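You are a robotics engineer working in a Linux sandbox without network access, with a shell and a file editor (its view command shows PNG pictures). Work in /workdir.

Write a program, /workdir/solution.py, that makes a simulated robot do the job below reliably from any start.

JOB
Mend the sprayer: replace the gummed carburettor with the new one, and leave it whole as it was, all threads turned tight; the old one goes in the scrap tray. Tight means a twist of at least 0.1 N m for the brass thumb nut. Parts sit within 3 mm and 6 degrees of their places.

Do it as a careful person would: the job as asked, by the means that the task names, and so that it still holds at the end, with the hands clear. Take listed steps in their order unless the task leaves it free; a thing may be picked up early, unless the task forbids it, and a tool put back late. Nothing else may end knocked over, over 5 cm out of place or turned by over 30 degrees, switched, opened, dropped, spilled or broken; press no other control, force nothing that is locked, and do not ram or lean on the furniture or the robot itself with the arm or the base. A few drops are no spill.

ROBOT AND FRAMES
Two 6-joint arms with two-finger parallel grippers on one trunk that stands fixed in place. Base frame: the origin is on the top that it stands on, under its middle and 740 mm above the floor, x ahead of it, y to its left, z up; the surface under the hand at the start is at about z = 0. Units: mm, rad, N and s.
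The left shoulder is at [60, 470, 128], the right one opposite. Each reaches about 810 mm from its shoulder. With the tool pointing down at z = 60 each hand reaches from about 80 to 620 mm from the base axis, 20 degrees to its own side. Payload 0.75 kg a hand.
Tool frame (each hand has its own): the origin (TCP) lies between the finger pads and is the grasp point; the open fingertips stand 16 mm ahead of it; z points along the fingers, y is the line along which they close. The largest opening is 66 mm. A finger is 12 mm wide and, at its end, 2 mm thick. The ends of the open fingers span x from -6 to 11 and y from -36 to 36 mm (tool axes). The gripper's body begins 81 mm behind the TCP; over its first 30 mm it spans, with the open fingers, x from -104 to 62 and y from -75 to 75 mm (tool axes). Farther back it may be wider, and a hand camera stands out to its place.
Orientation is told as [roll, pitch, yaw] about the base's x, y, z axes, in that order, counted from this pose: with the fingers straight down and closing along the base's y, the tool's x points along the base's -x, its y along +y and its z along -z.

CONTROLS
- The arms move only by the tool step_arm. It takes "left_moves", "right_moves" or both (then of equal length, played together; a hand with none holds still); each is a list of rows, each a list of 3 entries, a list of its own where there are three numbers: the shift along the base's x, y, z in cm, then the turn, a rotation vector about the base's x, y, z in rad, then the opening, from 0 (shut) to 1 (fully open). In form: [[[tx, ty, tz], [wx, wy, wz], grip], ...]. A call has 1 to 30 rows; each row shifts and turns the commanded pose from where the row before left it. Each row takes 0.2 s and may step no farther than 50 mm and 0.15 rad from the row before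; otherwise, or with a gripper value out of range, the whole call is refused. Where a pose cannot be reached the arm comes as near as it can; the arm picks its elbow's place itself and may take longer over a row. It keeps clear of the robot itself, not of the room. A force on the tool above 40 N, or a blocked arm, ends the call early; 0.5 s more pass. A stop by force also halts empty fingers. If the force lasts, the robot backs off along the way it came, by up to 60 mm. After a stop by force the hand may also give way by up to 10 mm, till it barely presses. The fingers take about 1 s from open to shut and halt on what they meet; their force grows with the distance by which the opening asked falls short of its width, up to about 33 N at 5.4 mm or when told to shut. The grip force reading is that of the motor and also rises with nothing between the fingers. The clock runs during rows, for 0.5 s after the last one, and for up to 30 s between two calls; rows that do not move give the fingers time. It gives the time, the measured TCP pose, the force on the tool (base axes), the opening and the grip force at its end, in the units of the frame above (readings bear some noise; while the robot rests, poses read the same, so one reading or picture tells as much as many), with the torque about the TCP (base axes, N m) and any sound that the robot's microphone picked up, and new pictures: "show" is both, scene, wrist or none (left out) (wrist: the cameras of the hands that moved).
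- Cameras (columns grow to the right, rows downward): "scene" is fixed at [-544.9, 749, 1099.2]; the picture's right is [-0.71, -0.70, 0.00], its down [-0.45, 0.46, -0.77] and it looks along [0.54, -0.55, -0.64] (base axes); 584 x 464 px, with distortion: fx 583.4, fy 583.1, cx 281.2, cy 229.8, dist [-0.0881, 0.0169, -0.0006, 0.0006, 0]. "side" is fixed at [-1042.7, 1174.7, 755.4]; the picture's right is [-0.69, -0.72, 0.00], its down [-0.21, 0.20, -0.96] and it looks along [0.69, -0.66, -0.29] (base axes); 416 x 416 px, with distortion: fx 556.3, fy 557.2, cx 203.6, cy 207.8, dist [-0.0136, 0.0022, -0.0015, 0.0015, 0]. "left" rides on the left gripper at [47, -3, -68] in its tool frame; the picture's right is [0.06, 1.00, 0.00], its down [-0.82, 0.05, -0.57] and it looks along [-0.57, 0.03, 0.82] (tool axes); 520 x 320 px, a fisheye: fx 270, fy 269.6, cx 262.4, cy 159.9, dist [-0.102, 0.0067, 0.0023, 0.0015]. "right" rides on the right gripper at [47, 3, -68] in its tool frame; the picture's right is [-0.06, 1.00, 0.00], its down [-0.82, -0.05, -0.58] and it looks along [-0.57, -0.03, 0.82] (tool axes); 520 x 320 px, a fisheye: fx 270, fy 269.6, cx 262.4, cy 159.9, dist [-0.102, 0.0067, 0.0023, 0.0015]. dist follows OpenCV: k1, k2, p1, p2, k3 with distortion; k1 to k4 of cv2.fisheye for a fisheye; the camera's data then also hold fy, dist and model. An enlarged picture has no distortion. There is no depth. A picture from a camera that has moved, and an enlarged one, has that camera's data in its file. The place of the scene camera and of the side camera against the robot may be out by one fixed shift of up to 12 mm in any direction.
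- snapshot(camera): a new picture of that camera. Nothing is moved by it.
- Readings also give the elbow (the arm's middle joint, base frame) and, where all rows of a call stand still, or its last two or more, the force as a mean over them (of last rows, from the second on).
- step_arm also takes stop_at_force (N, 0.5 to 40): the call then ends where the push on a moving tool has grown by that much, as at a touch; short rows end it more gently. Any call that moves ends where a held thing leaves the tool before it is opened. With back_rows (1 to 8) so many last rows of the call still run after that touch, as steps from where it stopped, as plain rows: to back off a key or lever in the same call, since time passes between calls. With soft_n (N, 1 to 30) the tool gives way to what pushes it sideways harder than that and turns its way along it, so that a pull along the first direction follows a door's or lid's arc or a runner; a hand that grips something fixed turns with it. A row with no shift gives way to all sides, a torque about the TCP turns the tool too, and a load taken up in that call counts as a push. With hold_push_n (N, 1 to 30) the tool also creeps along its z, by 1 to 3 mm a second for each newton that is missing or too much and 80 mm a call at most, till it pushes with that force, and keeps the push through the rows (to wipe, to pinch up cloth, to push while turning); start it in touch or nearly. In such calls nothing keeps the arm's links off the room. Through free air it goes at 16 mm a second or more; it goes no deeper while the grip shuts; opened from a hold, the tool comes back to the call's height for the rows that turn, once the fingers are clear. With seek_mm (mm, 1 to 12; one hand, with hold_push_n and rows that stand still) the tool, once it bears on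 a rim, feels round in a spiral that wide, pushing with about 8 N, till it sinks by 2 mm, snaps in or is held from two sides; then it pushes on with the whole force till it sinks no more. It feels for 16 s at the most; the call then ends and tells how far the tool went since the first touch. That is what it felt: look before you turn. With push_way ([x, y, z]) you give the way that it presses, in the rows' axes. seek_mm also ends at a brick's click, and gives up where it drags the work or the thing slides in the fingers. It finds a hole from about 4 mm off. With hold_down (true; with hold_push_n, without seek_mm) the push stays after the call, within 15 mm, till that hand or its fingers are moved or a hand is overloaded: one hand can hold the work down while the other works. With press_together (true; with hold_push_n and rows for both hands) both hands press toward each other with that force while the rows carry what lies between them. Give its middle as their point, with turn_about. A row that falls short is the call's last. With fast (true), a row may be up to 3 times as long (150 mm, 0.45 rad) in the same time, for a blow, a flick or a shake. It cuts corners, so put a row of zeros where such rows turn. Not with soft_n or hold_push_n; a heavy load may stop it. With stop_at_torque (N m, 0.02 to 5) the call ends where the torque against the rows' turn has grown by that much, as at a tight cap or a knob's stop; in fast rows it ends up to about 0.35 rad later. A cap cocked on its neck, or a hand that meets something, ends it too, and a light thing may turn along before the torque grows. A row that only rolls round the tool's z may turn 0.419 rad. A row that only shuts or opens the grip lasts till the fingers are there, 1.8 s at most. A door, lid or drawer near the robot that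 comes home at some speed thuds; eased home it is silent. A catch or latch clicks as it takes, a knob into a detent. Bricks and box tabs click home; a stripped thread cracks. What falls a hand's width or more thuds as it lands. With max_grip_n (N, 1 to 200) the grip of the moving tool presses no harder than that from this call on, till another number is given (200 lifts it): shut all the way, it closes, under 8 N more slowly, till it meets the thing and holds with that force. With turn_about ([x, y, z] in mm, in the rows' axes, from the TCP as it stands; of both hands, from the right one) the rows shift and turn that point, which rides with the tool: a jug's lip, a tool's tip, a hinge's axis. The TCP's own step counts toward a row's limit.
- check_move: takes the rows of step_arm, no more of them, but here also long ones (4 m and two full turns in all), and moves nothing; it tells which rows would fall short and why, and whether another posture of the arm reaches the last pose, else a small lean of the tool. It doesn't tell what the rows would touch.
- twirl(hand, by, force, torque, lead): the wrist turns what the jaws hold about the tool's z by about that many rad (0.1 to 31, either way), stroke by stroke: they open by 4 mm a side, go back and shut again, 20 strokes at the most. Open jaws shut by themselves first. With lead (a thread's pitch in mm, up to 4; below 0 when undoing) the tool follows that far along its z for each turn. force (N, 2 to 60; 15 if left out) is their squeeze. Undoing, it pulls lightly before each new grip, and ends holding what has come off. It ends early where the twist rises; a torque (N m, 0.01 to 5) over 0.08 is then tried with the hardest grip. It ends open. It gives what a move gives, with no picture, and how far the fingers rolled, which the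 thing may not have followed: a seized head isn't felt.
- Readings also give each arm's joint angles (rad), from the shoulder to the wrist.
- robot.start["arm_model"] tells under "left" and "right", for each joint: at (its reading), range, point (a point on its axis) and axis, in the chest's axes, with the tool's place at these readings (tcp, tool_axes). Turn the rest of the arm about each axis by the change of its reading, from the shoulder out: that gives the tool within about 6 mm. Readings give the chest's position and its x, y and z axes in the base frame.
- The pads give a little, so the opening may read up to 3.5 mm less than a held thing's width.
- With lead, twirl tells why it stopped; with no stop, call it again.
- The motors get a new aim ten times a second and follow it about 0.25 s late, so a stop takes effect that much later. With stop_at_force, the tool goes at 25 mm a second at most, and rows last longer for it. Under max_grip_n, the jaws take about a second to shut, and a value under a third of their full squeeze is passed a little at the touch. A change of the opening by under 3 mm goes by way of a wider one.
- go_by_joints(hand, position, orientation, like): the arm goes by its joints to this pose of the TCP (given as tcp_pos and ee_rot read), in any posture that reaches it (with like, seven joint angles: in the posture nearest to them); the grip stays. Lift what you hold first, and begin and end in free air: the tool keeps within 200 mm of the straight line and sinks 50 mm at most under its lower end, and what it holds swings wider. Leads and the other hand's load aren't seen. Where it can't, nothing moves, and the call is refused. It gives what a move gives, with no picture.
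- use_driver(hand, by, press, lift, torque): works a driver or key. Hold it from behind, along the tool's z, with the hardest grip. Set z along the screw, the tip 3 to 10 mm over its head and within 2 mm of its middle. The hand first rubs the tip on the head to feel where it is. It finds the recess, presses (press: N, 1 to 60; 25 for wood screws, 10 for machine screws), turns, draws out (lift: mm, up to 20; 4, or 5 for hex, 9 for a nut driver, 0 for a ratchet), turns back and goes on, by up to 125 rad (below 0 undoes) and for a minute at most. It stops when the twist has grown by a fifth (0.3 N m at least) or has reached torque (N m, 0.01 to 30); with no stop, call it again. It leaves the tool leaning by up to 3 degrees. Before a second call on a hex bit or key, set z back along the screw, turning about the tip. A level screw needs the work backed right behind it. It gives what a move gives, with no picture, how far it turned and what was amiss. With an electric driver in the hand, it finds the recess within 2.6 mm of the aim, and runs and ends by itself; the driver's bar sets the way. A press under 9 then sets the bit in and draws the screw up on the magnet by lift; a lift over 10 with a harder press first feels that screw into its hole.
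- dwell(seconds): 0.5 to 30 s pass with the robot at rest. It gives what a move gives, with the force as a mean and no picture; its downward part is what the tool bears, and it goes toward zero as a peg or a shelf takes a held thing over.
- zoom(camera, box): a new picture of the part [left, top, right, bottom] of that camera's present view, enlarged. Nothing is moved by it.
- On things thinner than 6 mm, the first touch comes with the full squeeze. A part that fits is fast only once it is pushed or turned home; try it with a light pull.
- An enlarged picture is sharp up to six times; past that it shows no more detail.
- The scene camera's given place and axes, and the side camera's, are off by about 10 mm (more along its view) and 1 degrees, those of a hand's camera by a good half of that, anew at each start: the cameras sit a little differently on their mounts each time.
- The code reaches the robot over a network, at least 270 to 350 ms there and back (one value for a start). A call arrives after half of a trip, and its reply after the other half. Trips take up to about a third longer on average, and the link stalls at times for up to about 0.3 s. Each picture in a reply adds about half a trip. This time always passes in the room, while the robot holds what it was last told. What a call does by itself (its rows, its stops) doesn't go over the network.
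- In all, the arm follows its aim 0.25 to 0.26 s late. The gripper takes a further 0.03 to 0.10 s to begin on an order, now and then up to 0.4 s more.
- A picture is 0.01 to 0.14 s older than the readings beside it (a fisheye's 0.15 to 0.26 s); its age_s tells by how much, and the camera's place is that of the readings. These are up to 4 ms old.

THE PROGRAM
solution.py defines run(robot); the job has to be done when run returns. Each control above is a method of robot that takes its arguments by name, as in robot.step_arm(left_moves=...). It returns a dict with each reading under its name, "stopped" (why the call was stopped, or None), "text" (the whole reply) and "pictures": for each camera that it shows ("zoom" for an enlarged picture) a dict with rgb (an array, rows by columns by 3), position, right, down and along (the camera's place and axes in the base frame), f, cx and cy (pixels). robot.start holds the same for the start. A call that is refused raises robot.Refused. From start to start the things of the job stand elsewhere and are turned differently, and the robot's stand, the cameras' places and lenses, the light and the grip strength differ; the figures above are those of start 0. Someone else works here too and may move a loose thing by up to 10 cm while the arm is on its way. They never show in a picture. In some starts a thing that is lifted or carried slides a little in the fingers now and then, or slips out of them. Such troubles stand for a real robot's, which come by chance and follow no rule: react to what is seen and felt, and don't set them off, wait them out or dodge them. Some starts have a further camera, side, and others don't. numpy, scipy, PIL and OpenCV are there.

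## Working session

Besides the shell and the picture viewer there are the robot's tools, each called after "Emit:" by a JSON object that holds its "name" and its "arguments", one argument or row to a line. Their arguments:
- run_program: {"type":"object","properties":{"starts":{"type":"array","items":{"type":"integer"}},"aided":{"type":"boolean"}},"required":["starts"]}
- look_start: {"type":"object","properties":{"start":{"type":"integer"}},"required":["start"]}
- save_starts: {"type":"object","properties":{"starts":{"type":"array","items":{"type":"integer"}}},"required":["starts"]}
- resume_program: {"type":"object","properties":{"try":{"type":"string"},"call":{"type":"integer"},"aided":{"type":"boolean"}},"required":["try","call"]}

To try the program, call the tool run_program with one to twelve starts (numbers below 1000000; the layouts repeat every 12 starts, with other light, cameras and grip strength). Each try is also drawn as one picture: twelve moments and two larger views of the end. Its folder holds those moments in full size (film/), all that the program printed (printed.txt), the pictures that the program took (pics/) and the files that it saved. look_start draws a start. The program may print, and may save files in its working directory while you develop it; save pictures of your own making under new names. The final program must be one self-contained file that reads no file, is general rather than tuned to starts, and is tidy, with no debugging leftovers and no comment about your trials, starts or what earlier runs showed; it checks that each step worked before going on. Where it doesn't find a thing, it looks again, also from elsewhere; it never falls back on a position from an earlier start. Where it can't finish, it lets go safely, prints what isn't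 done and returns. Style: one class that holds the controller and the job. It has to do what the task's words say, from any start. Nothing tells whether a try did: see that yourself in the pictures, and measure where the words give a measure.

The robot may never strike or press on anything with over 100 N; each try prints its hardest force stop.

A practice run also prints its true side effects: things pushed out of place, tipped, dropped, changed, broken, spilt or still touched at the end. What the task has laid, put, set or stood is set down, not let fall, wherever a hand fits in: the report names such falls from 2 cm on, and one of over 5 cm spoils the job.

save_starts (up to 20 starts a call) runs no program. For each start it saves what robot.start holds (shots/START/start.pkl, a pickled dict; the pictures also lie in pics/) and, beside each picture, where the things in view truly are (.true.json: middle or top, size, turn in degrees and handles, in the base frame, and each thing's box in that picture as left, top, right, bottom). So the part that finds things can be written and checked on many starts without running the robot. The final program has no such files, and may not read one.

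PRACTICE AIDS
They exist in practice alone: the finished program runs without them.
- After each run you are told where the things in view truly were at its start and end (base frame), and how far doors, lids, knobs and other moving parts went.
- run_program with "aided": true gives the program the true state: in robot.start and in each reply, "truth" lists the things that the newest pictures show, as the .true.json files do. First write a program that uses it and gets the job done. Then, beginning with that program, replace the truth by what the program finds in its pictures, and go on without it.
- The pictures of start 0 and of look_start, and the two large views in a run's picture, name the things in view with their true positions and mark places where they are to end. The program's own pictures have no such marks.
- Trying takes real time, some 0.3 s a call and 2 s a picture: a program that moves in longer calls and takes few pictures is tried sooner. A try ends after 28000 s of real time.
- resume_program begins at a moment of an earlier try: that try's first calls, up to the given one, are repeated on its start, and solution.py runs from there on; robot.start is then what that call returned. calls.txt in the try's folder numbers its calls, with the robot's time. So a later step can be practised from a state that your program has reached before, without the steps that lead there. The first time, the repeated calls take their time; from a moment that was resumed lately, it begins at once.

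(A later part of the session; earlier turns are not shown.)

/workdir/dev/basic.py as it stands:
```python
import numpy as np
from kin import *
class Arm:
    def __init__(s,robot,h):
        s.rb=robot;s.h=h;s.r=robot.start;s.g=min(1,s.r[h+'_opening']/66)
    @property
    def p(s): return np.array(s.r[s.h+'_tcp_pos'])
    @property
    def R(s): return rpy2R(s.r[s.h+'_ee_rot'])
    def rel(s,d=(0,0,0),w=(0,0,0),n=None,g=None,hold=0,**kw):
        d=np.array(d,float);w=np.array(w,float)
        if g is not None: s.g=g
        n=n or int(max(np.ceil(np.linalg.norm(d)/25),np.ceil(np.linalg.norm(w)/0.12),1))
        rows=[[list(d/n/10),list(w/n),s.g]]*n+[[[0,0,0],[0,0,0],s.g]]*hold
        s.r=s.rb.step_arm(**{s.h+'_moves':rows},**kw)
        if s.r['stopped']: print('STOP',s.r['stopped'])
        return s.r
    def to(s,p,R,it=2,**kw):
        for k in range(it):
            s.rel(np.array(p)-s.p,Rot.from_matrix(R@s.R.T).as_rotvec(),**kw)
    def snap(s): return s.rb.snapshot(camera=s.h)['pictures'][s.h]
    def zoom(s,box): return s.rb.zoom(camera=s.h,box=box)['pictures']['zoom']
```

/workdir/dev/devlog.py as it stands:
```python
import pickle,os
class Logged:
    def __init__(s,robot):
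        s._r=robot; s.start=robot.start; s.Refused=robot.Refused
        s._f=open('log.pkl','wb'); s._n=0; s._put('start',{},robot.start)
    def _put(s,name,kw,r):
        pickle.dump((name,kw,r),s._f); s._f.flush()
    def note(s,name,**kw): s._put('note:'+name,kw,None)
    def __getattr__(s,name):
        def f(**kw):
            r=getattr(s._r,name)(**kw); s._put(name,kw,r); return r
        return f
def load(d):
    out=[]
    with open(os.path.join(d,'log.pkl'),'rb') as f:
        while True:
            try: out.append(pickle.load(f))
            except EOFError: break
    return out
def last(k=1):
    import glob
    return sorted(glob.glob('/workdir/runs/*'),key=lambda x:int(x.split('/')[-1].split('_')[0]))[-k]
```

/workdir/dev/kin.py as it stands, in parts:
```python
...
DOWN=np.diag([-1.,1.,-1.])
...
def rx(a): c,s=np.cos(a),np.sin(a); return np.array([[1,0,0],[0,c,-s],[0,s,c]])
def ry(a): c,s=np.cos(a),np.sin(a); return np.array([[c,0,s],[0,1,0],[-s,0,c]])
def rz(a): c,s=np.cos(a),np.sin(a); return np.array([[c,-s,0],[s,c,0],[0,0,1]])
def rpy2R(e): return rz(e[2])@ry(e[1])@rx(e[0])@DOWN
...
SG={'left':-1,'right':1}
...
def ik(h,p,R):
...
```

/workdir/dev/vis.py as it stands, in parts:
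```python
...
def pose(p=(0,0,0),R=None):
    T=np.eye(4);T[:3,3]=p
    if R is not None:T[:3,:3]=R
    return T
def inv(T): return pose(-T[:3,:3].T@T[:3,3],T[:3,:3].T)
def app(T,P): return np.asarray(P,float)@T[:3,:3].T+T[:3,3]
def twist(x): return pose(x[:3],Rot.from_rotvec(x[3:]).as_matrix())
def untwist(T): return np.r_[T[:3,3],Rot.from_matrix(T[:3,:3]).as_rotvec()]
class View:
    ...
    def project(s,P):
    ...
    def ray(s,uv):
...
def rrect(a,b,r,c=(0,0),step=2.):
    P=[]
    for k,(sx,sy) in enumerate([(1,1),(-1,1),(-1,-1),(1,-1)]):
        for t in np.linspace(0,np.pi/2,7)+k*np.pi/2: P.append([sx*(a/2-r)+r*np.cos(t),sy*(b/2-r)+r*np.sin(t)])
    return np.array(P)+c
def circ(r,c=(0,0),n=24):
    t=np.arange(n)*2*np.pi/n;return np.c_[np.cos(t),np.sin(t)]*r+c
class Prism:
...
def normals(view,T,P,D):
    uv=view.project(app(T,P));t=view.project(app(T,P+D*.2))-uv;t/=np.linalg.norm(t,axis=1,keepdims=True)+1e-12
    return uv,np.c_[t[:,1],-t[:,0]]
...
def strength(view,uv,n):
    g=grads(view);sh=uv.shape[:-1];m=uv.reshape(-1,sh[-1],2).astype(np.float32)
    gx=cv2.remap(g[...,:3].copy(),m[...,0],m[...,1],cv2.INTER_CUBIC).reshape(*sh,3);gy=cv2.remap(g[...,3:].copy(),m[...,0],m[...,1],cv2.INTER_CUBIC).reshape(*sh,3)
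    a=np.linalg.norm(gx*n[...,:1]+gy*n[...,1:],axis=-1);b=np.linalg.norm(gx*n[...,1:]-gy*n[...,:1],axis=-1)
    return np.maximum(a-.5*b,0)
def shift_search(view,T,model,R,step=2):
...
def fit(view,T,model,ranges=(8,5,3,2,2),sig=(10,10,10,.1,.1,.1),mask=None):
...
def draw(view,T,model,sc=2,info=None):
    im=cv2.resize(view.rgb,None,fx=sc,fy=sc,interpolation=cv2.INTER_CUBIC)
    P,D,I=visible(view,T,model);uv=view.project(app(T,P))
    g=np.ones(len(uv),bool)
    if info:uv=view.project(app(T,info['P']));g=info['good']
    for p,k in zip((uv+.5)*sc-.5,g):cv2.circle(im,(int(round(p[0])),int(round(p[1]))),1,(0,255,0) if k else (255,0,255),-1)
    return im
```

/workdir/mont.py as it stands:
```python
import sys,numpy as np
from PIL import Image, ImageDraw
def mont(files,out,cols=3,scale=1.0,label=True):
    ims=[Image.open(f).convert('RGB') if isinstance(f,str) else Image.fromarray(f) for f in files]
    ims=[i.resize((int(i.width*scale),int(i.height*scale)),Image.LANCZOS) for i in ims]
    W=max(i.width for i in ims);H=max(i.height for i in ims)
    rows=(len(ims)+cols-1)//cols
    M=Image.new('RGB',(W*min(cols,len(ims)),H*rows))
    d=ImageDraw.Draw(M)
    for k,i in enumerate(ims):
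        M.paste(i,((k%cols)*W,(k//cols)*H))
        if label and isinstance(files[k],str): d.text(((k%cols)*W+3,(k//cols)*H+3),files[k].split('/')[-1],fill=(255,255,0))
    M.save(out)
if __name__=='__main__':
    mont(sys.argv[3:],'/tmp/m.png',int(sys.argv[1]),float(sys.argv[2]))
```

View /tmp/m.png

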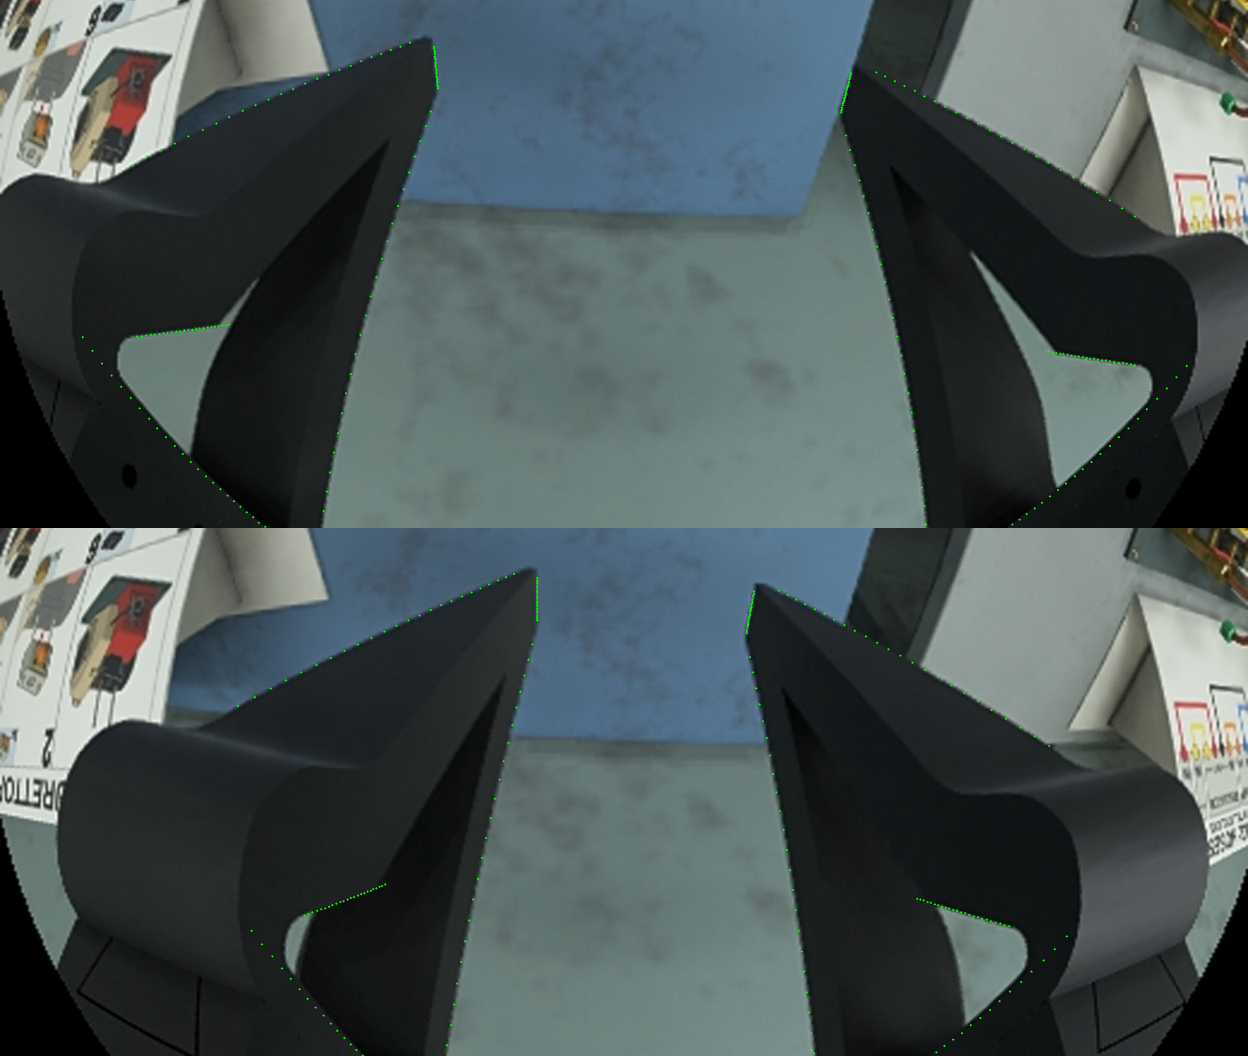

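```bash
cd /workdir && cat >> dev/vis.py <<'EOF'
class Wire:
    def __init__(s,P,D):s.P=P;s.D=D
    def edges(s,eye):return s.P,s.D
    def hides(s,eye,P,grow=0):return np.zeros(len(P),bool)
FINGER=np.array([[[4,0,16],[-4,0,16]],[[-5,.07,14.01],[-28.59,6.6,-52.77]],[[5.46,2.45,14.71],[15.37,23.24,-33.87]],[[7,5.91,-43.62],[15.61,7.12,-52.88]],[[12.6,7.0,-57.15],[-1.6,6.65,-56.93]]])
def fingers(o,n=20,lines=None):
    lines=FINGER if lines is None else lines
    t=np.linspace(0.03,.97,n)[None,:,None];P=(lines[:,:1]*(1-t)+lines[:,1:]*t);D=np.repeat((lines[:,1:]-lines[:,:1]),n,1)
    P=P.reshape(-1,3)+[0,o/2,0];D=D.reshape(-1,3);D=D/np.linalg.norm(D,axis=1,keepdims=True);m=np.array([1,-1,1])
    return [Wire(np.r_[P,P*m],np.r_[D,D*m])]
EOF
cat > dev/t4.py <<'EOF'
import sys;sys.path.insert(0,'/workdir/dev');sys.path.insert(0,'/workdir')
from vis import *
import pickle
from scipy.optimize import minimize
np.set_printoptions(precision=2,suppress=True,linewidth=200)
X=[];N={}
for s in range(12):
    d=pickle.load(open(f'/workdir/shots/{s}/start.pkl','rb'))
    for h in ('left','right'):
        v=View(d['pictures'][h]);C0=inv(pose(d[h+'_tcp_pos'],rpy2R(d[h+'_ee_rot'])))@v.T;m=fingers(d[h+'_opening'])
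        N.setdefault(h,[]).append(untwist(C0))
        g=np.arange(-7,7.1,1.);G=np.stack(np.meshgrid(g,g,g),-1).reshape(-1,3)
        uv0,n=normals(v,inv(C0),m[0].P[::2],m[0].D[::2])
        uv=v.project(app(inv(C0),m[0].P[None,::2]-G[:,None]))
        sc=np.tanh(strength(v,uv,n[None])/8).mean(1)
        T,info=fit(v,inv(pose(G[sc.argmax()])@C0),m,ranges=(4,3,2,2),sig=(5,5,5,.02,.02,.02))
        C=inv(T);x=np.r_[C[:3,3]-C0[:3,3],np.degrees(Rot.from_matrix(C[:3,:3]@C0[:3,:3].T).as_rotvec())];X.append(x)
        print(s,h,x,'%.2f %.2f'%(info['score'],info['rms']),np.sqrt(np.diag(info['cov']))*[1,1,1,57,57,57]*.3,v.rgb.shape,v.f)
print(np.mean(X,0),np.std(X,0))
for h in N:print(h,np.mean(N[h],0).round(4).tolist(),np.std(N[h],0))
EOF
python3 dev/t4.py
```

```text
0 left [ 1.75 -2.17 -2.34  0.11 -0.28 -0.37] 0.98 0.38 [0.03 0.03 0.02 0.03 0.03 0.04] (320, 520, 3) [270.  269.6]
0 right [-4.82 -0.93 -4.3  -0.01  0.08  0.06] 0.34 0.36 [0.13 0.08 0.02 0.12 0.14 0.17] (320, 520, 3) [270.  269.6]
1 left [-8.17 -5.46  4.43  0.17  0.21  0.28] 0.49 0.25 [0.08 0.04 0.02 0.04 0.06 0.1 ] (320, 520, 3) [270.  269.6]
1 right [-2.48  0.15 -2.72  0.04 -0.31  0.15] 0.71 0.25 [0.02 0.03 0.02 0.03 0.03 0.05] (320, 520, 3) [270.  269.6]
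2 left [-3.49  4.33  6.9   0.2  -0.04 -0.08] 0.42 0.30 [0.05 0.07 0.11 0.08 0.07 0.08] (320, 520, 3) [270.  269.6]
2 right [-1.05 -1.14 -1.48  0.26 -0.27 -0.41] 0.79 0.23 [0.02 0.03 0.02 0.03 0.03 0.04] (320, 520, 3) [270.  269.6]
3 left [ 0.94 -4.53  0.91 -0.04  0.04 -0.19] 0.76 0.28 [0.02 0.03 0.02 0.02 0.03 0.04] (320, 520, 3) [270.  269.6]
3 right [ 5.09 -2.88 -3.73 -0.28  0.03 -0.3 ] 0.80 0.26 [0.02 0.03 0.02 0.03 0.03 0.05] (320, 520, 3) [270.  269.6]
4 left [ 0.68 -3.08 -1.51 -0.29 -0.02 -0.1 ] 0.79 0.35 [0.02 0.03 0.03 0.03 0.03 0.04] (320, 520, 3) [270.  269.6]
4 right [-7.91 -1.48 -4.24 -1.26  0.28 -0.56] 0.36 0.40 [0.05 0.05 0.07 0.08 0.07 0.08] (320, 520, 3) [270.  269.6]
5 left [-2.63  3.57  7.38 -0.58 -0.67 -0.64] 0.36 0.40 [0.06 0.05 0.07 0.08 0.07 0.11] (320, 520, 3) [270.  269.6]
5 right [-3.18  0.16 -5.44 -0.6   0.8   0.37] 0.80 0.29 [0.02 0.03 0.02 0.04 0.03 0.04] (320, 520, 3) [270.  269.6]
6 left [ 2.5  -1.76  0.52  0.01 -0.38  0.31] 0.82 0.36 [0.02 0.03 0.02 0.02 0.03 0.04] (320, 520, 3) [270.  269.6]
6 right [-4.58  4.55  6.24  0.97  0.74  0.27] 0.40 0.36 [0.05 0.04 0.04 0.06 0.07 0.08] (320, 520, 3) [270.  269.6]
7 left [-4.49 -5.15 -1.98  0.02 -0.39 -0.18] 0.85 0.35 [0.02 0.03 0.02 0.03 0.03 0.04] (320, 520, 3) [270.  269.6]
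7 right [-6.02 -6.73  3.6  -0.08  0.04 -0.53] 0.67 0.33 [0.02 0.03 0.03 0.05 0.04 0.04] (320, 520, 3) [270.  269.6]
8 left [-0.87  0.68  4.24 -0.42 -0.16 -0.38] 0.79 0.36 [0.02 0.03 0.05 0.02 0.05 0.04] (320, 520, 3) [270.  269.6]
8 right [-2.25  2.78  2.94  0.31 -0.56 -0.37] 0.78 0.29 [0.02 0.03 0.02 0.02 0.03 0.04] (320, 520, 3) [270.  269.6]
9 left [ 1.43  1.04  2.9  -0.37  0.6  -0.36] 0.83 0.26 [0.02 0.02 0.04 0.02 0.04 0.04] (320, 520, 3) [270.  269.6]
9 right [-4.36  1.05  3.48 -0.14 -0.18 -0.63] 0.76 0.28 [0.02 0.03 0.02 0.02 0.03 0.03] (320, 520, 3) [270.  269.6]
10 left [-1.26 -0.37 -5.38 -0.51 -0.61 -0.24] 0.78 0.30 [0.02 0.03 0.02 0.04 0.03 0.05] (320, 520, 3) [270.  269.6]
10 right [ 1.06  2.42  0.54 -0.16  0.19 -0.39] 0.74 0.24 [0.02 0.03 0.02 0.02 0.03 0.04] (320, 520, 3) [270.  269.6]
11 left [-2.97 -0.79  7.69 -0.29  0.43 -0.39] 0.60 0.33 [0.03 0.03 0.05 0.04 0.05 0.04] (320, 520, 3) [270.  269.6]
11 right [-6.22 -0.9   0.17  0.37 -0.28 -0.11] 0.79 0.28 [0.02 0.03 0.02 0.03 0.03 0.04] (320, 520, 3) [270.  269.6]
[-2.22 -0.69  0.78 -0.11 -0.03 -0.2 ] [3.3  2.96 4.07 0.42 0.39 0.3 ]
left [47.0364, -2.8238, -68.4881, -0.4904, -0.4616, 1.4605] [0.24 0.31 0.16 0.   0.   0.  ]
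right [47.1102, 2.7888, -68.8433, -0.4699, -0.4978, 1.575] [0.93 0.94 0.14 0.   0.   0.  ]
```

```bash
cd /workdir && cat > dev/t4.py <<'EOF'
import sys;sys.path.insert(0,'/workdir/dev');sys.path.insert(0,'/workdir')
from vis import *
import pickle
from mont import mont
np.set_printoptions(precision=2,suppress=True,linewidth=200)
def calib(v,C0,o):
    m=fingers(o)
    g=np.arange(-12,12.1,1.5);G=np.stack(np.meshgrid(g,g,g),-1).reshape(-1,3)
    P=m[0].P[::2];uv0,n=normals(v,inv(C0),P,m[0].D[::2])
    gray=cv2.GaussianBlur(np.log(v.rgb.astype(np.float32).mean(2)+10),(0,0),1.5)
    def at(uv):return cv2.remap(gray,uv[...,0].astype(np.float32),uv[...,1].astype(np.float32),cv2.INTER_LINEAR,borderMode=cv2.BORDER_REPLICATE)
    uv=v.project(app(inv(C0),P[None]-G[:,None]))
    sc=np.tanh(abs(at(uv+2.5*n)-at(uv-2.5*n))*1.5).mean(1)
    best=None
    for k in range(4):
        i=sc.argmax();T,info=fit(v,inv(pose(G[i])@C0),m,ranges=(6,4,3,2,2),sig=(5,5,5,.02,.02,.02))
        sc[np.linalg.norm(G-G[i],axis=1)<3]=0
        if best is None or info['score']>best[1]['score']:best=T,info
    return inv(best[0]),best[1]
if __name__=='__main__':
  X=[];ims=[]
  for s in range(12):
    d=pickle.load(open(f'/workdir/shots/{s}/start.pkl','rb'))
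    for h in ('left','right'):
        v=View(d['pictures'][h]);C0=inv(pose(d[h+'_tcp_pos'],rpy2R(d[h+'_ee_rot'])))@v.T
        C,info=calib(v,C0,d[h+'_opening']);x=np.r_[C[:3,3]-C0[:3,3],np.degrees(Rot.from_matrix(C[:3,:3]@C0[:3,:3].T).as_rotvec())];X.append(x)
        print(s,h,x,'%.2f %.2f'%(info['score'],info['rms']))
        ims.append((info['score'],len(ims),draw(v,inv(C),fingers(66),2,info)[160:]))
  print(np.mean(X,0),np.std(X,0))
  mont([i[2] for i in sorted(ims)[:4]],'/tmp/m.png',2,.8)
EOF
python3 dev/t4.py
```

```text
0 left [ 1.75 -2.17 -2.34  0.11 -0.28 -0.37] 0.98 0.38
0 right [-10.09  -0.94  -3.65   0.08  -0.78  -0.34] 0.78 0.35
1 left [-9.76 -5.01  5.32  0.25  0.4  -0.18] 0.74 0.31
1 right [-2.48  0.15 -2.72  0.04 -0.31  0.16] 0.72 0.26
2 left [-5.13  5.97 10.17  0.06  0.31  0.44] 0.82 0.33
2 right [-1.05 -1.14 -1.48  0.26 -0.27 -0.41] 0.79 0.23
3 left [ 0.94 -4.53  0.91 -0.04  0.04 -0.19] 0.76 0.27
3 right [ 4.72 -2.2  -3.53 -0.34  0.23 -0.04] 0.82 0.35
4 left [ 0.7  -3.1  -1.51 -0.29 -0.03 -0.11] 0.79 0.33
4 right [-11.59  -2.46   4.31  -0.07   0.57   0.25] 0.78 0.30
5 left [-5.75  2.64 11.06 -0.29 -0.04  0.06] 0.79 0.32
5 right [-3.18  0.16 -5.44 -0.6   0.8   0.37] 0.80 0.29
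6 left [ 2.35 -2.4   0.55  0.09 -0.32  0.05] 0.84 0.36
6 right [-7.68  3.42 13.65 -0.93  0.51 -0.87] 0.81 0.25
7 left [-4.49 -5.14 -1.98  0.02 -0.38 -0.18] 0.86 0.36
7 right [-6.93 -5.77  4.8   0.76  0.44 -0.23] 0.79 0.31
8 left [-0.35  0.56  4.01 -0.34 -0.53 -0.4 ] 0.80 0.34
8 right [-1.95  2.17  2.82  0.44 -0.75 -0.59] 0.79 0.23
9 left [ 2.15  0.82  2.57 -0.27  0.15 -0.42] 0.81 0.33
9 right [-5.19  1.41  3.91 -0.2   0.36 -0.49] 0.77 0.28
10 left [-1.26 -0.37 -5.38 -0.51 -0.61 -0.24] 0.78 0.30
10 right [ 1.46  1.57  0.41 -0.   -0.02 -0.72] 0.78 0.18
11 left [-4.24  1.13  8.96 -0.05  1.12  0.32] 0.83 0.37
11 right [-6.24 -0.9   0.17  0.37 -0.27 -0.11] 0.80 0.30
[-3.05 -0.67  1.9  -0.06  0.01 -0.18] [4.28 2.85 5.12 0.35 0.48 0.33]
```

View /tmp/m.png

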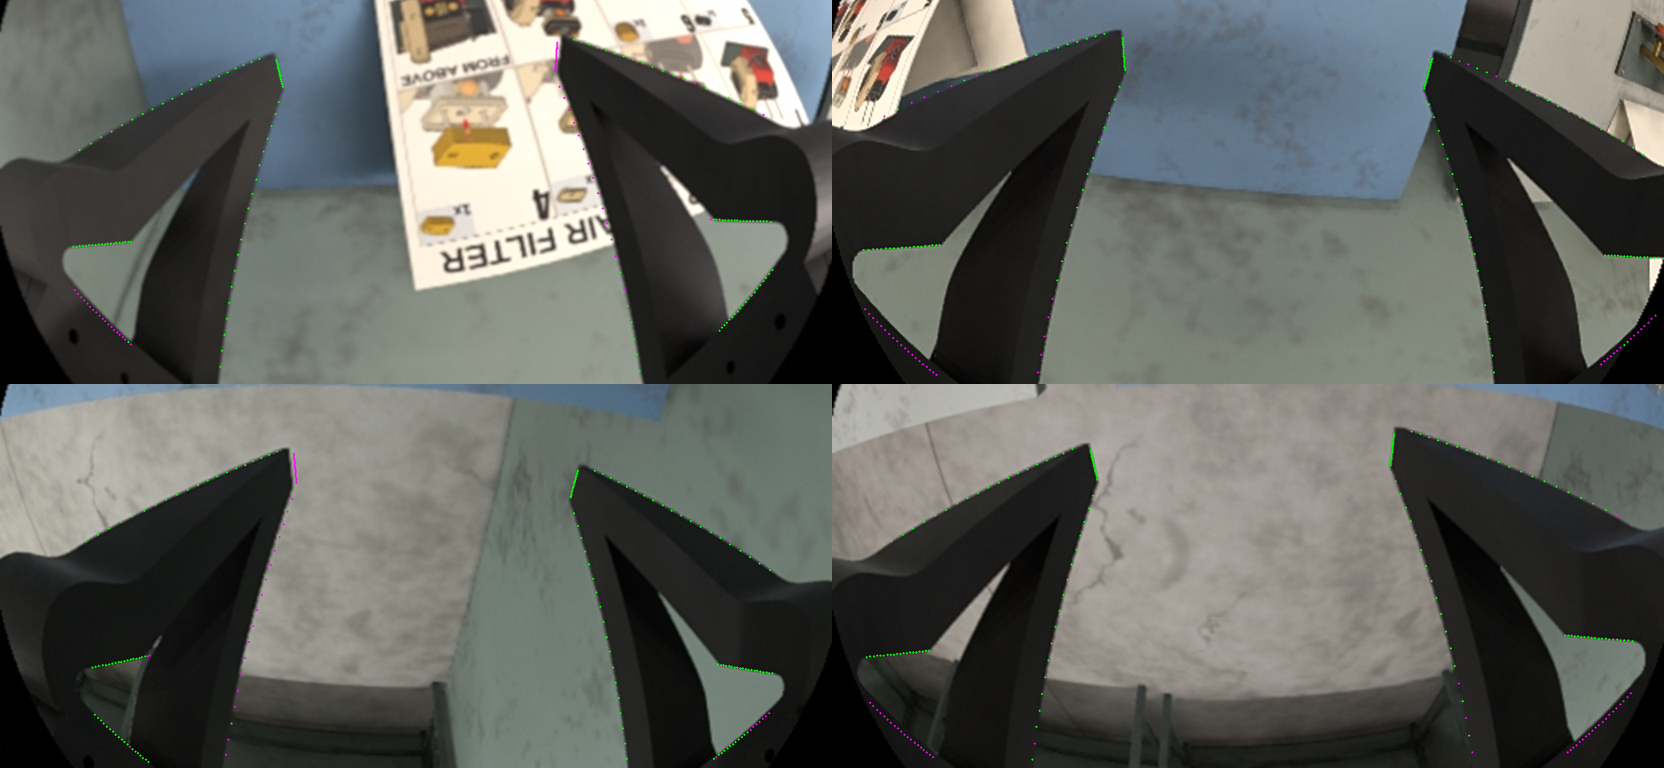

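```bash
cd /workdir && cat > dev/t5.py <<'EOF'
import sys;sys.path.insert(0,'/workdir/dev');sys.path.insert(0,'/workdir')
from t4 import *
from devlog import load
from scipy.optimize import least_squares
import scipy.sparse as sp
items=[];cams=[];C0s=[]
for s in range(12):
    d=pickle.load(open(f'/workdir/shots/{s}/start.pkl','rb'))
    for h in ('left','right'):
        v=View(d['pictures'][h]);C0=inv(pose(d[h+'_tcp_pos'],rpy2R(d[h+'_ee_rot'])))@v.T
        cams.append(calib(v,C0,66)[0]);C0s.append(C0);items.append((v,66.05,len(cams)-1))
L=load('/workdir/runs/005_start0')
for i,(n,kw,r) in enumerate(L[:9]):
    if n=='step_arm':r0=r
    if n=='snapshot' and i>1: items.append((View(r['pictures']['left']),r0['left_opening'],0))
pickle.dump((items,cams,C0s),open('/tmp/fb.pkl','wb'))
EOF
python3 dev/t5.py; cat > dev/t6.py <<'EOF'
import sys;sys.path.insert(0,'/workdir/dev');sys.path.insert(0,'/workdir')
from t4 import *
from scipy.optimize import least_squares
items,cams,C0s=pickle.load(open('/tmp/fb.pkl','rb'))
def meas(v,T,P,D,R):
    uv,n=normals(v,T,P,D);s=np.arange(-R-.5,R+.51,.5);S=strength(v,uv[:,None]+s[None,:,None]*n[:,None],n[:,None])
    k=S[:,1:-1].argmax(1)+1;i=np.arange(len(k));a,b,c=S[i,k-1],S[i,k],S[i,k+1]
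    off=s[k]+np.clip(.25*(a-c)/np.minimum(a-2*b+c,-1e-6),-.5,.5)
    return uv+off[:,None]*n,n,(b>6)*1.
def solve(extra):
  NP=6+4;K=len(cams);z=np.r_[np.zeros(K*NP),FINGER.ravel()];l0=FINGER
  d=l0[:,1]-l0[:,0];d/=np.linalg.norm(d,axis=1,keepdims=True)
  def proj(v,o,c,z):
    x=z[c*NP:c*NP+NP];w=fingers(o+x[6],20,z[K*NP:].reshape(-1,2,3))[0];T=inv(twist(x[:6])@cams[c])
    return (v.project(app(T,w.P))-v.c)*(1+x[7])+v.c+x[8:10],T,w
  for R in (4,3,3):
    M=[]
    for v,o,c in items:
        uv,T,w=proj(v,o,c,z);M.append(meas(v,T,w.P,w.D,R))
    for it in range(5):
        A=np.zeros((len(z),len(z)));b=np.zeros(len(z));rs=[]
        for (v,o,c),(q,n,w) in zip(items,M):
            f=lambda z:((proj(v,o,c,z)[0]-q)*n).sum(1)
            r=f(z);idx=np.r_[c*NP:c*NP+NP,K*NP:len(z)];J=np.array([(f(z+np.eye(len(z))[i]*1e-4)-r)/1e-4 for i in idx]).T
            W=w/(1+(r/(.25*R))**2)*4;A[np.ix_(idx,idx)]+=J.T@(J*W[:,None]);b[idx]+=J.T@(W*r);rs.append(r[w>0])
        pr=np.r_[np.tile(np.r_[[.01]*3,[1/.007**2]*3,extra],K),np.full(30,.01)];pr[K*NP:K*NP+6]=1e4;pr[K*NP+6]=1e4
        z0=np.r_[np.zeros(K*NP),FINGER.ravel()];A+=np.diag(pr);b+=pr*(z-z0)
        for i in range(5):
          for e in range(2):
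            idx=K*NP+i*6+e*3+np.arange(3);A[np.ix_(idx,idx)]+=np.outer(d[i],d[i])*10;b[idx]+=np.outer(d[i],d[i])@(z-z0)[idx]*10
        z=z-np.linalg.solve(A,b)
  r=np.concatenate(rs);print(extra,'med',np.median(abs(r)),'p90',np.percentile(abs(r),90))
  X=np.array([np.r_[(twist(z[c*NP:c*NP+6])@cams[c])[:3,3]-C0s[c][:3,3],np.degrees(untwist(twist(z[c*NP:c*NP+6])@cams[c]@inv(C0s[c]))[3:]),z[c*NP+6],z[c*NP+7]*100,z[c*NP+8:c*NP+10]] for c in range(K)])
  print(X.mean(0),X.std(0));return z[K*NP:].reshape(-1,2,3),X
B=1e9
solve([B,B,B,B]);solve([1,B,B,B]);solve([B,1e3,B,B]);l,X=solve([B,1e3,.1,.1]);print(X[:8],l.round(2).tolist())
EOF
time python3 dev/t6.py
```

```text
[1000000000.0, 1000000000.0, 1000000000.0, 1000000000.0] med 0.14194179513619623 p90 0.40884748125123943
[-3.28 -0.49  2.6  -0.04 -0.05 -0.11 -0.   -0.    0.    0.  ] [4.11 2.92 4.91 0.34 0.39 0.29 0.   0.   0.   0.  ]
[1, 1000000000.0, 1000000000.0, 1000000000.0] med 0.128786896082159 p90 0.38717629005069065
[-2.89 -0.48  2.28 -0.03 -0.04 -0.1   0.26  0.    0.    0.  ] [4.1  2.95 4.89 0.33 0.39 0.28 0.17 0.   0.   0.  ]
[1000000000.0, 1000.0, 1000000000.0, 1000000000.0] med 0.13467062371454164 p90 0.40910065862513917
[-3.13 -0.49  2.38 -0.04 -0.05 -0.1  -0.    0.29  0.    0.  ] [4.04 2.96 4.48 0.33 0.4  0.29 0.   1.06 0.   0.  ]
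[1000000000.0, 1000.0, 0.1, 0.1] med 0.11589140204007697 p90 0.3779148189400496
[-3.55 -0.46  2.28 -0.32 -0.03 -0.33 -0.    0.22  1.67  0.82] [4.02 2.93 3.96 0.35 0.46 0.29 0.   2.18 0.56 1.73]
[[  0.35  -2.3   -1.02  -0.37  -0.25  -0.78  -0.    -0.93   2.35   1.44]
 [-11.33  -0.28  -2.62  -0.02  -0.65  -0.36  -0.    -0.33   1.55   1.25]
 [-10.    -4.69   6.07   0.11  -0.04  -0.17  -0.    -0.74   1.4    0.53]
 [ -3.3   -0.33  -2.02  -0.17  -0.55  -0.24   0.    -0.14   1.68   2.08]
 [ -1.02   5.98   6.47  -0.31   0.31   0.12   0.     5.66   2.8   -4.93]
 [ -2.4   -0.52  -0.62   0.05  -0.48  -0.4    0.    -0.18   1.52   3.  ]
 [ -0.02  -3.87   1.92  -0.55   0.03  -0.27   0.    -0.34   2.31   1.24]
 [  3.8   -2.39  -2.47  -0.68   0.32  -0.45   0.    -0.5    2.29  -0.16]] [[[4.0, -0.0, 16.0], [-4.0, -0.01, 16.0]], [[-5.0, -0.02, 14.05], [-29.07, 6.5, -52.62]], [[5.56, 1.91, 14.49], [14.96, 23.33, -33.89]], [[7.07, 5.93, -43.55], [15.69, 7.08, -52.81]], [[12.64, 7.21, -55.75], [-1.52, 6.97, -55.81]]]
real	0m28.478s
user	0m28.446s
sys	0m0.216s
```

```bash
cd /workdir && sed -i 's/^solve(\[B,B,B,B\]);.*/l,X=solve([B,B,B,B]);print(l.round(2).tolist())/' dev/t6.py && python3 dev/t6.py | tail -1; cat > solution.py <<'EOF'
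import numpy as np, sys, time
sys.path.insert(0,'/workdir/dev')
from basic import *
from devlog import Logged
def run(robot):
    robot=Logged(robot)
    tr={t['name']:t for t in robot.start['truth']}
    E=np.array(tr['black filter cover']['centre']);N=np.array(tr['new carburettor']['centre'])
    h='left' if E[1]>0 else 'right';g=SG[h]
    a=Arm(robot,h)
    def look(P,yaw,z,tx=0,ty=0,off=(-8,0)):
        R=rz(yaw)@rx(tx)@ry(ty)@DOWN
        p=np.array(P)+R@[-off[0]+z*.1,off[1],-z]
        q=ik(h,p,R)
        if q is None or q[4]>2.17: print('skip',p);return
        a.to(p,R,it=1,hold=1); t=time.time(); a.snap(); print(round(time.time()-t,1),end=' ')
    top=E+[0,0,10]
    a.to([a.p[0],a.p[1],300],DOWN,it=1)
    for yaw,z,tx,ty in [(0,90,0,0),(0,65,0,0),(0,90,.3,0),(0,90,-.3,0),(0,90,0,.3),(0,80,0,-.3),(.7*g,75,0,0),(1.4*g,75,0,0),(2.1*g,75,0,0),(2.8*g,75,0,0),(3.5*g,75,0,0),(2.1*g,75,0,0),(.7*g,75,0,0),(0,75,0,0),(-.7*g,75,0,0),(-1.4*g,75,0,0),(0,90,0,0)]:
        look(top,yaw,z,tx,ty)
    top=N+[0,0,15]
    a.to([N[0],N[1]-g*20,290],DOWN,it=1)
    for yaw,z,tx,ty in [(0,220,0,0),(0,170,0,0),(0,130,0,0),(0,130,.3*g,0),(0,90,.3*g,0),(0,150,0,0),(1.4*g,150,0,0)]:
        look(top,yaw,z,tx,ty)
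EOF
```

```text
[[[4.0, -0.0, 16.0], [-4.0, -0.01, 16.0]], [[-5.0, 0.04, 14.01], [-28.66, 6.45, -52.76]], [[5.53, 2.25, 14.64], [15.01, 23.8, -33.7]], [[7.2, 5.96, -43.42], [15.84, 7.16, -52.66]], [[12.61, 7.47, -55.8], [-1.6, 7.06, -55.91]]]
```

Emit:
{"name": "run_program", "arguments": {
  "starts": [3,7],
  "aided": true
}}

```text
start 3: the program ran to its end; ended at 70 s after 48 calls; force stops 0; side effects: none; picture: runs/006_start3/film.png
truly, at the start (base frame, mm): new carburettor middle [257.0, 176.0, 15.0], turned -119.0 degrees; cream filter housing middle [155.0, 40.0, 178.0], turned 90.0 degrees; black filter cover middle [155.0, 40.0, 194.0], turned 90.0 degrees; brass thumb nut middle [155.0, 18.0, 211.0], turned 90.0 degrees; brass thumb nut middle [155.0, 62.0, 211.0], turned 90.0 degrees; gummed carburettor middle [159.0, 40.0, 157.0], turned 90.0 degrees; scrap tray top [235.0, 390.0, 4.0], turned 90.0 degrees; scrap tray middle [235.0, 390.0, 12.0], turned 90.0 degrees
truly, at the end (base frame, mm): new carburettor middle [257.0, 176.0, 15.0], turned -119.0 degrees; cream filter housing middle [155.0, 40.0, 178.0], turned 90.0 degrees; black filter cover middle [155.0, 40.0, 194.0], turned 90.0 degrees; brass thumb nut middle [155.0, 18.0, 211.0], turned 90.0 degrees; brass thumb nut middle [155.0, 62.0, 211.0], turned 90.0 degrees; gummed carburettor middle [159.0, 40.0, 157.0], turned 90.0 degrees; scrap tray top [235.0, 390.0, 4.0], turned 90.0 degrees; scrap tray middle [235.0, 390.0, 12.0], turned 90.0 degrees; carburettor leaflet middle [-171.0, 69.0, 133.0], turned 93.0 degrees
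2.4 2.0 skip [138.          13.4031814  289.98028402]
2.0 2.5 1.9 2.3 2.1 2.8 2.1 2.6 2.0 2.7 2.1 2.5 2.1 2.3 2.0 2.5 2.1 2.0 2.3 1.8 2.2

start 7: the program ran to its end; ended at 71 s after 48 calls; force stops 0; side effects: none; picture: runs/006_start7/film.png
truly, at the start (base frame, mm): new carburettor middle [161.0, -203.0, 15.0], turned 27.0 degrees; cream filter housing middle [145.0, -40.0, 178.0], turned -90.0 degrees; black filter cover middle [145.0, -40.0, 194.0], turned -90.0 degrees; brass thumb nut middle [145.0, -18.0, 211.0], turned -90.0 degrees; brass thumb nut middle [145.0, -62.0, 211.0], turned -90.0 degrees; gummed carburettor middle [141.0, -40.0, 157.0], turned -90.0 degrees; scrap tray top [28.0, -171.0, 4.0], turned 6.0 degrees
truly, at the end (base frame, mm): new carburettor middle [161.0, -203.0, 15.0], turned 27.0 degrees; cream filter housing middle [145.0, -40.0, 178.0], turned -90.0 degrees; black filter cover middle [145.0, -40.0, 194.0], turned -90.0 degrees; brass thumb nut middle [145.0, -18.0, 211.0], turned -90.0 degrees; brass thumb nut middle [145.0, -62.0, 211.0], turned -90.0 degrees; gummed carburettor middle [141.0, -40.0, 157.0], turned -90.0 degrees; scrap tray top [28.0, -171.0, 4.0], turned 6.0 degrees; scrap tray middle [28.0, -171.0, 12.0], turned 6.0 degrees; carburettor leaflet middle [401.0, -1.0, 133.0], turned -109.0 degrees
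2.5 1.9 1.9 skip [128.         -13.4031814  289.98028402]
2.5 2.0 2.4 2.0 3.0 2.2 3.0 2.6 2.7 2.1 2.8 2.0 2.6 2.0 2.2 2.1 2.3 1.9 1.9 2.6
```

```bash
cd /workdir && python3 - <<'EOF'
import re
s=open('dev/vis.py').read()
s=re.sub(r'FINGER=np.array\(.*\)\n','FINGER=np.array([[[4.0, -0.0, 16.0], [-4.0, -0.01, 16.0]], [[-5.0, 0.04, 14.01], [-28.66, 6.45, -52.76]], [[5.53, 2.25, 14.64], [15.01, 23.8, -33.7]], [[7.2, 5.96, -43.42], [15.84, 7.16, -52.66]], [[12.61, 7.47, -55.8], [-1.6, 7.06, -55.91]]])\n',s)
s+='''
def rectify(view,T,xr,yr,z=0,sc=12):
    x=np.arange(xr[0]*sc,xr[1]*sc)/sc;y=np.arange(yr[1]*sc,yr[0]*sc,-1)/sc
    X,Y=np.meshgrid(x,y);uv=view.project(app(T,np.dstack([X,Y,X*0+z]))).astype(np.float32)
    a=cv2.remap(view.rgb,uv[...,0],uv[...,1],cv2.INTER_CUBIC)
    for gx in range(int(np.ceil(xr[0]/5))*5,xr[1],5):
        for gy in range(int(np.ceil(yr[0]/5))*5,yr[1],5):
            cv2.circle(a,(int((gx-xr[0])*sc),int((yr[1]-gy)*sc)),2 if gx%10==0 and gy%10==0 else 1,(0,255,0) if gx and gy else (255,0,255),-1)
    return a
'''
open('dev/vis.py','w').write(s)
EOF
cat > dev/t7.py <<'EOF'
import sys;sys.path.insert(0,'/workdir/dev');sys.path.insert(0,'/workdir')
from vis import *
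from devlog import *
from mont import mont
np.set_printoptions(precision=2,suppress=True,linewidth=200)
L=load('/workdir/runs/005_start0')
v=View(L[-1][2]['pictures']['zoom'])
carb=[Prism(rrect(57,30,5),-30,0,marks=[circ(3.5,(22,0)),circ(3.5,(-22,0)),circ(7.5)],bottom=False,side=False)]
import cv2
h=np.array([[(1244-1106)/553*520,(1889-1659)/553*520],[(1427-1106)/553*520,(1931-1659)/553*520]])
r=v.ray(h);r/=r[:,2:];Rn=v.T[:3,:3].T;up=Rn[:,2];P=r/(-r@up)[:,None];P*=44/np.linalg.norm(P[0]-P[1]);x=(P[0]-P[1])/44
T=pose(P.mean(0),np.c_[x,np.cross(up,x),up])
if (T[:3,1]@[0,1,0])<0:T=T@twist([0,0,0,0,0,np.pi])
T,info=fit(v,T,carb,ranges=(12,8,5,3,2));print(info['score'],info['rms'],v.T@T)
a=rectify(v,T,(-36,36),(-36,30))
v2=View(L[15][2]['pictures']['zoom'])
model=[Prism(rrect(76,56,8),-20,0),Prism(rrect(76,56,8),-32,-20,top=False),Prism(circ(9.7,(22,0)),0,15,bottom=False),Prism(circ(9.7,(-22,0)),0,15,bottom=False)]
T2=shift_search(v2,inv(v2.T)@pose([145,60,204],rz(-np.pi/2)),model,60,3);T2,info=fit(v2,T2,model)
mont([a,rectify(v2,T2,(-42,42),(-33,33),sc=10),rectify(v2,T2,(-42,42),(-14,14),z=15,sc=10),rectify(v2,T2,(-120,120),(-120,100),z=-100,sc=3.5)],'/tmp/m.png',2)
EOF
python3 dev/t7.py
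```

```text
0.8 0.3445670400366569 [[   0.95    0.3    -0.04  190.19]
 [  -0.3     0.95   -0.06 -108.4 ]
 [   0.02    0.07    1.     23.21]
 [   0.      0.      0.      1.  ]]
```

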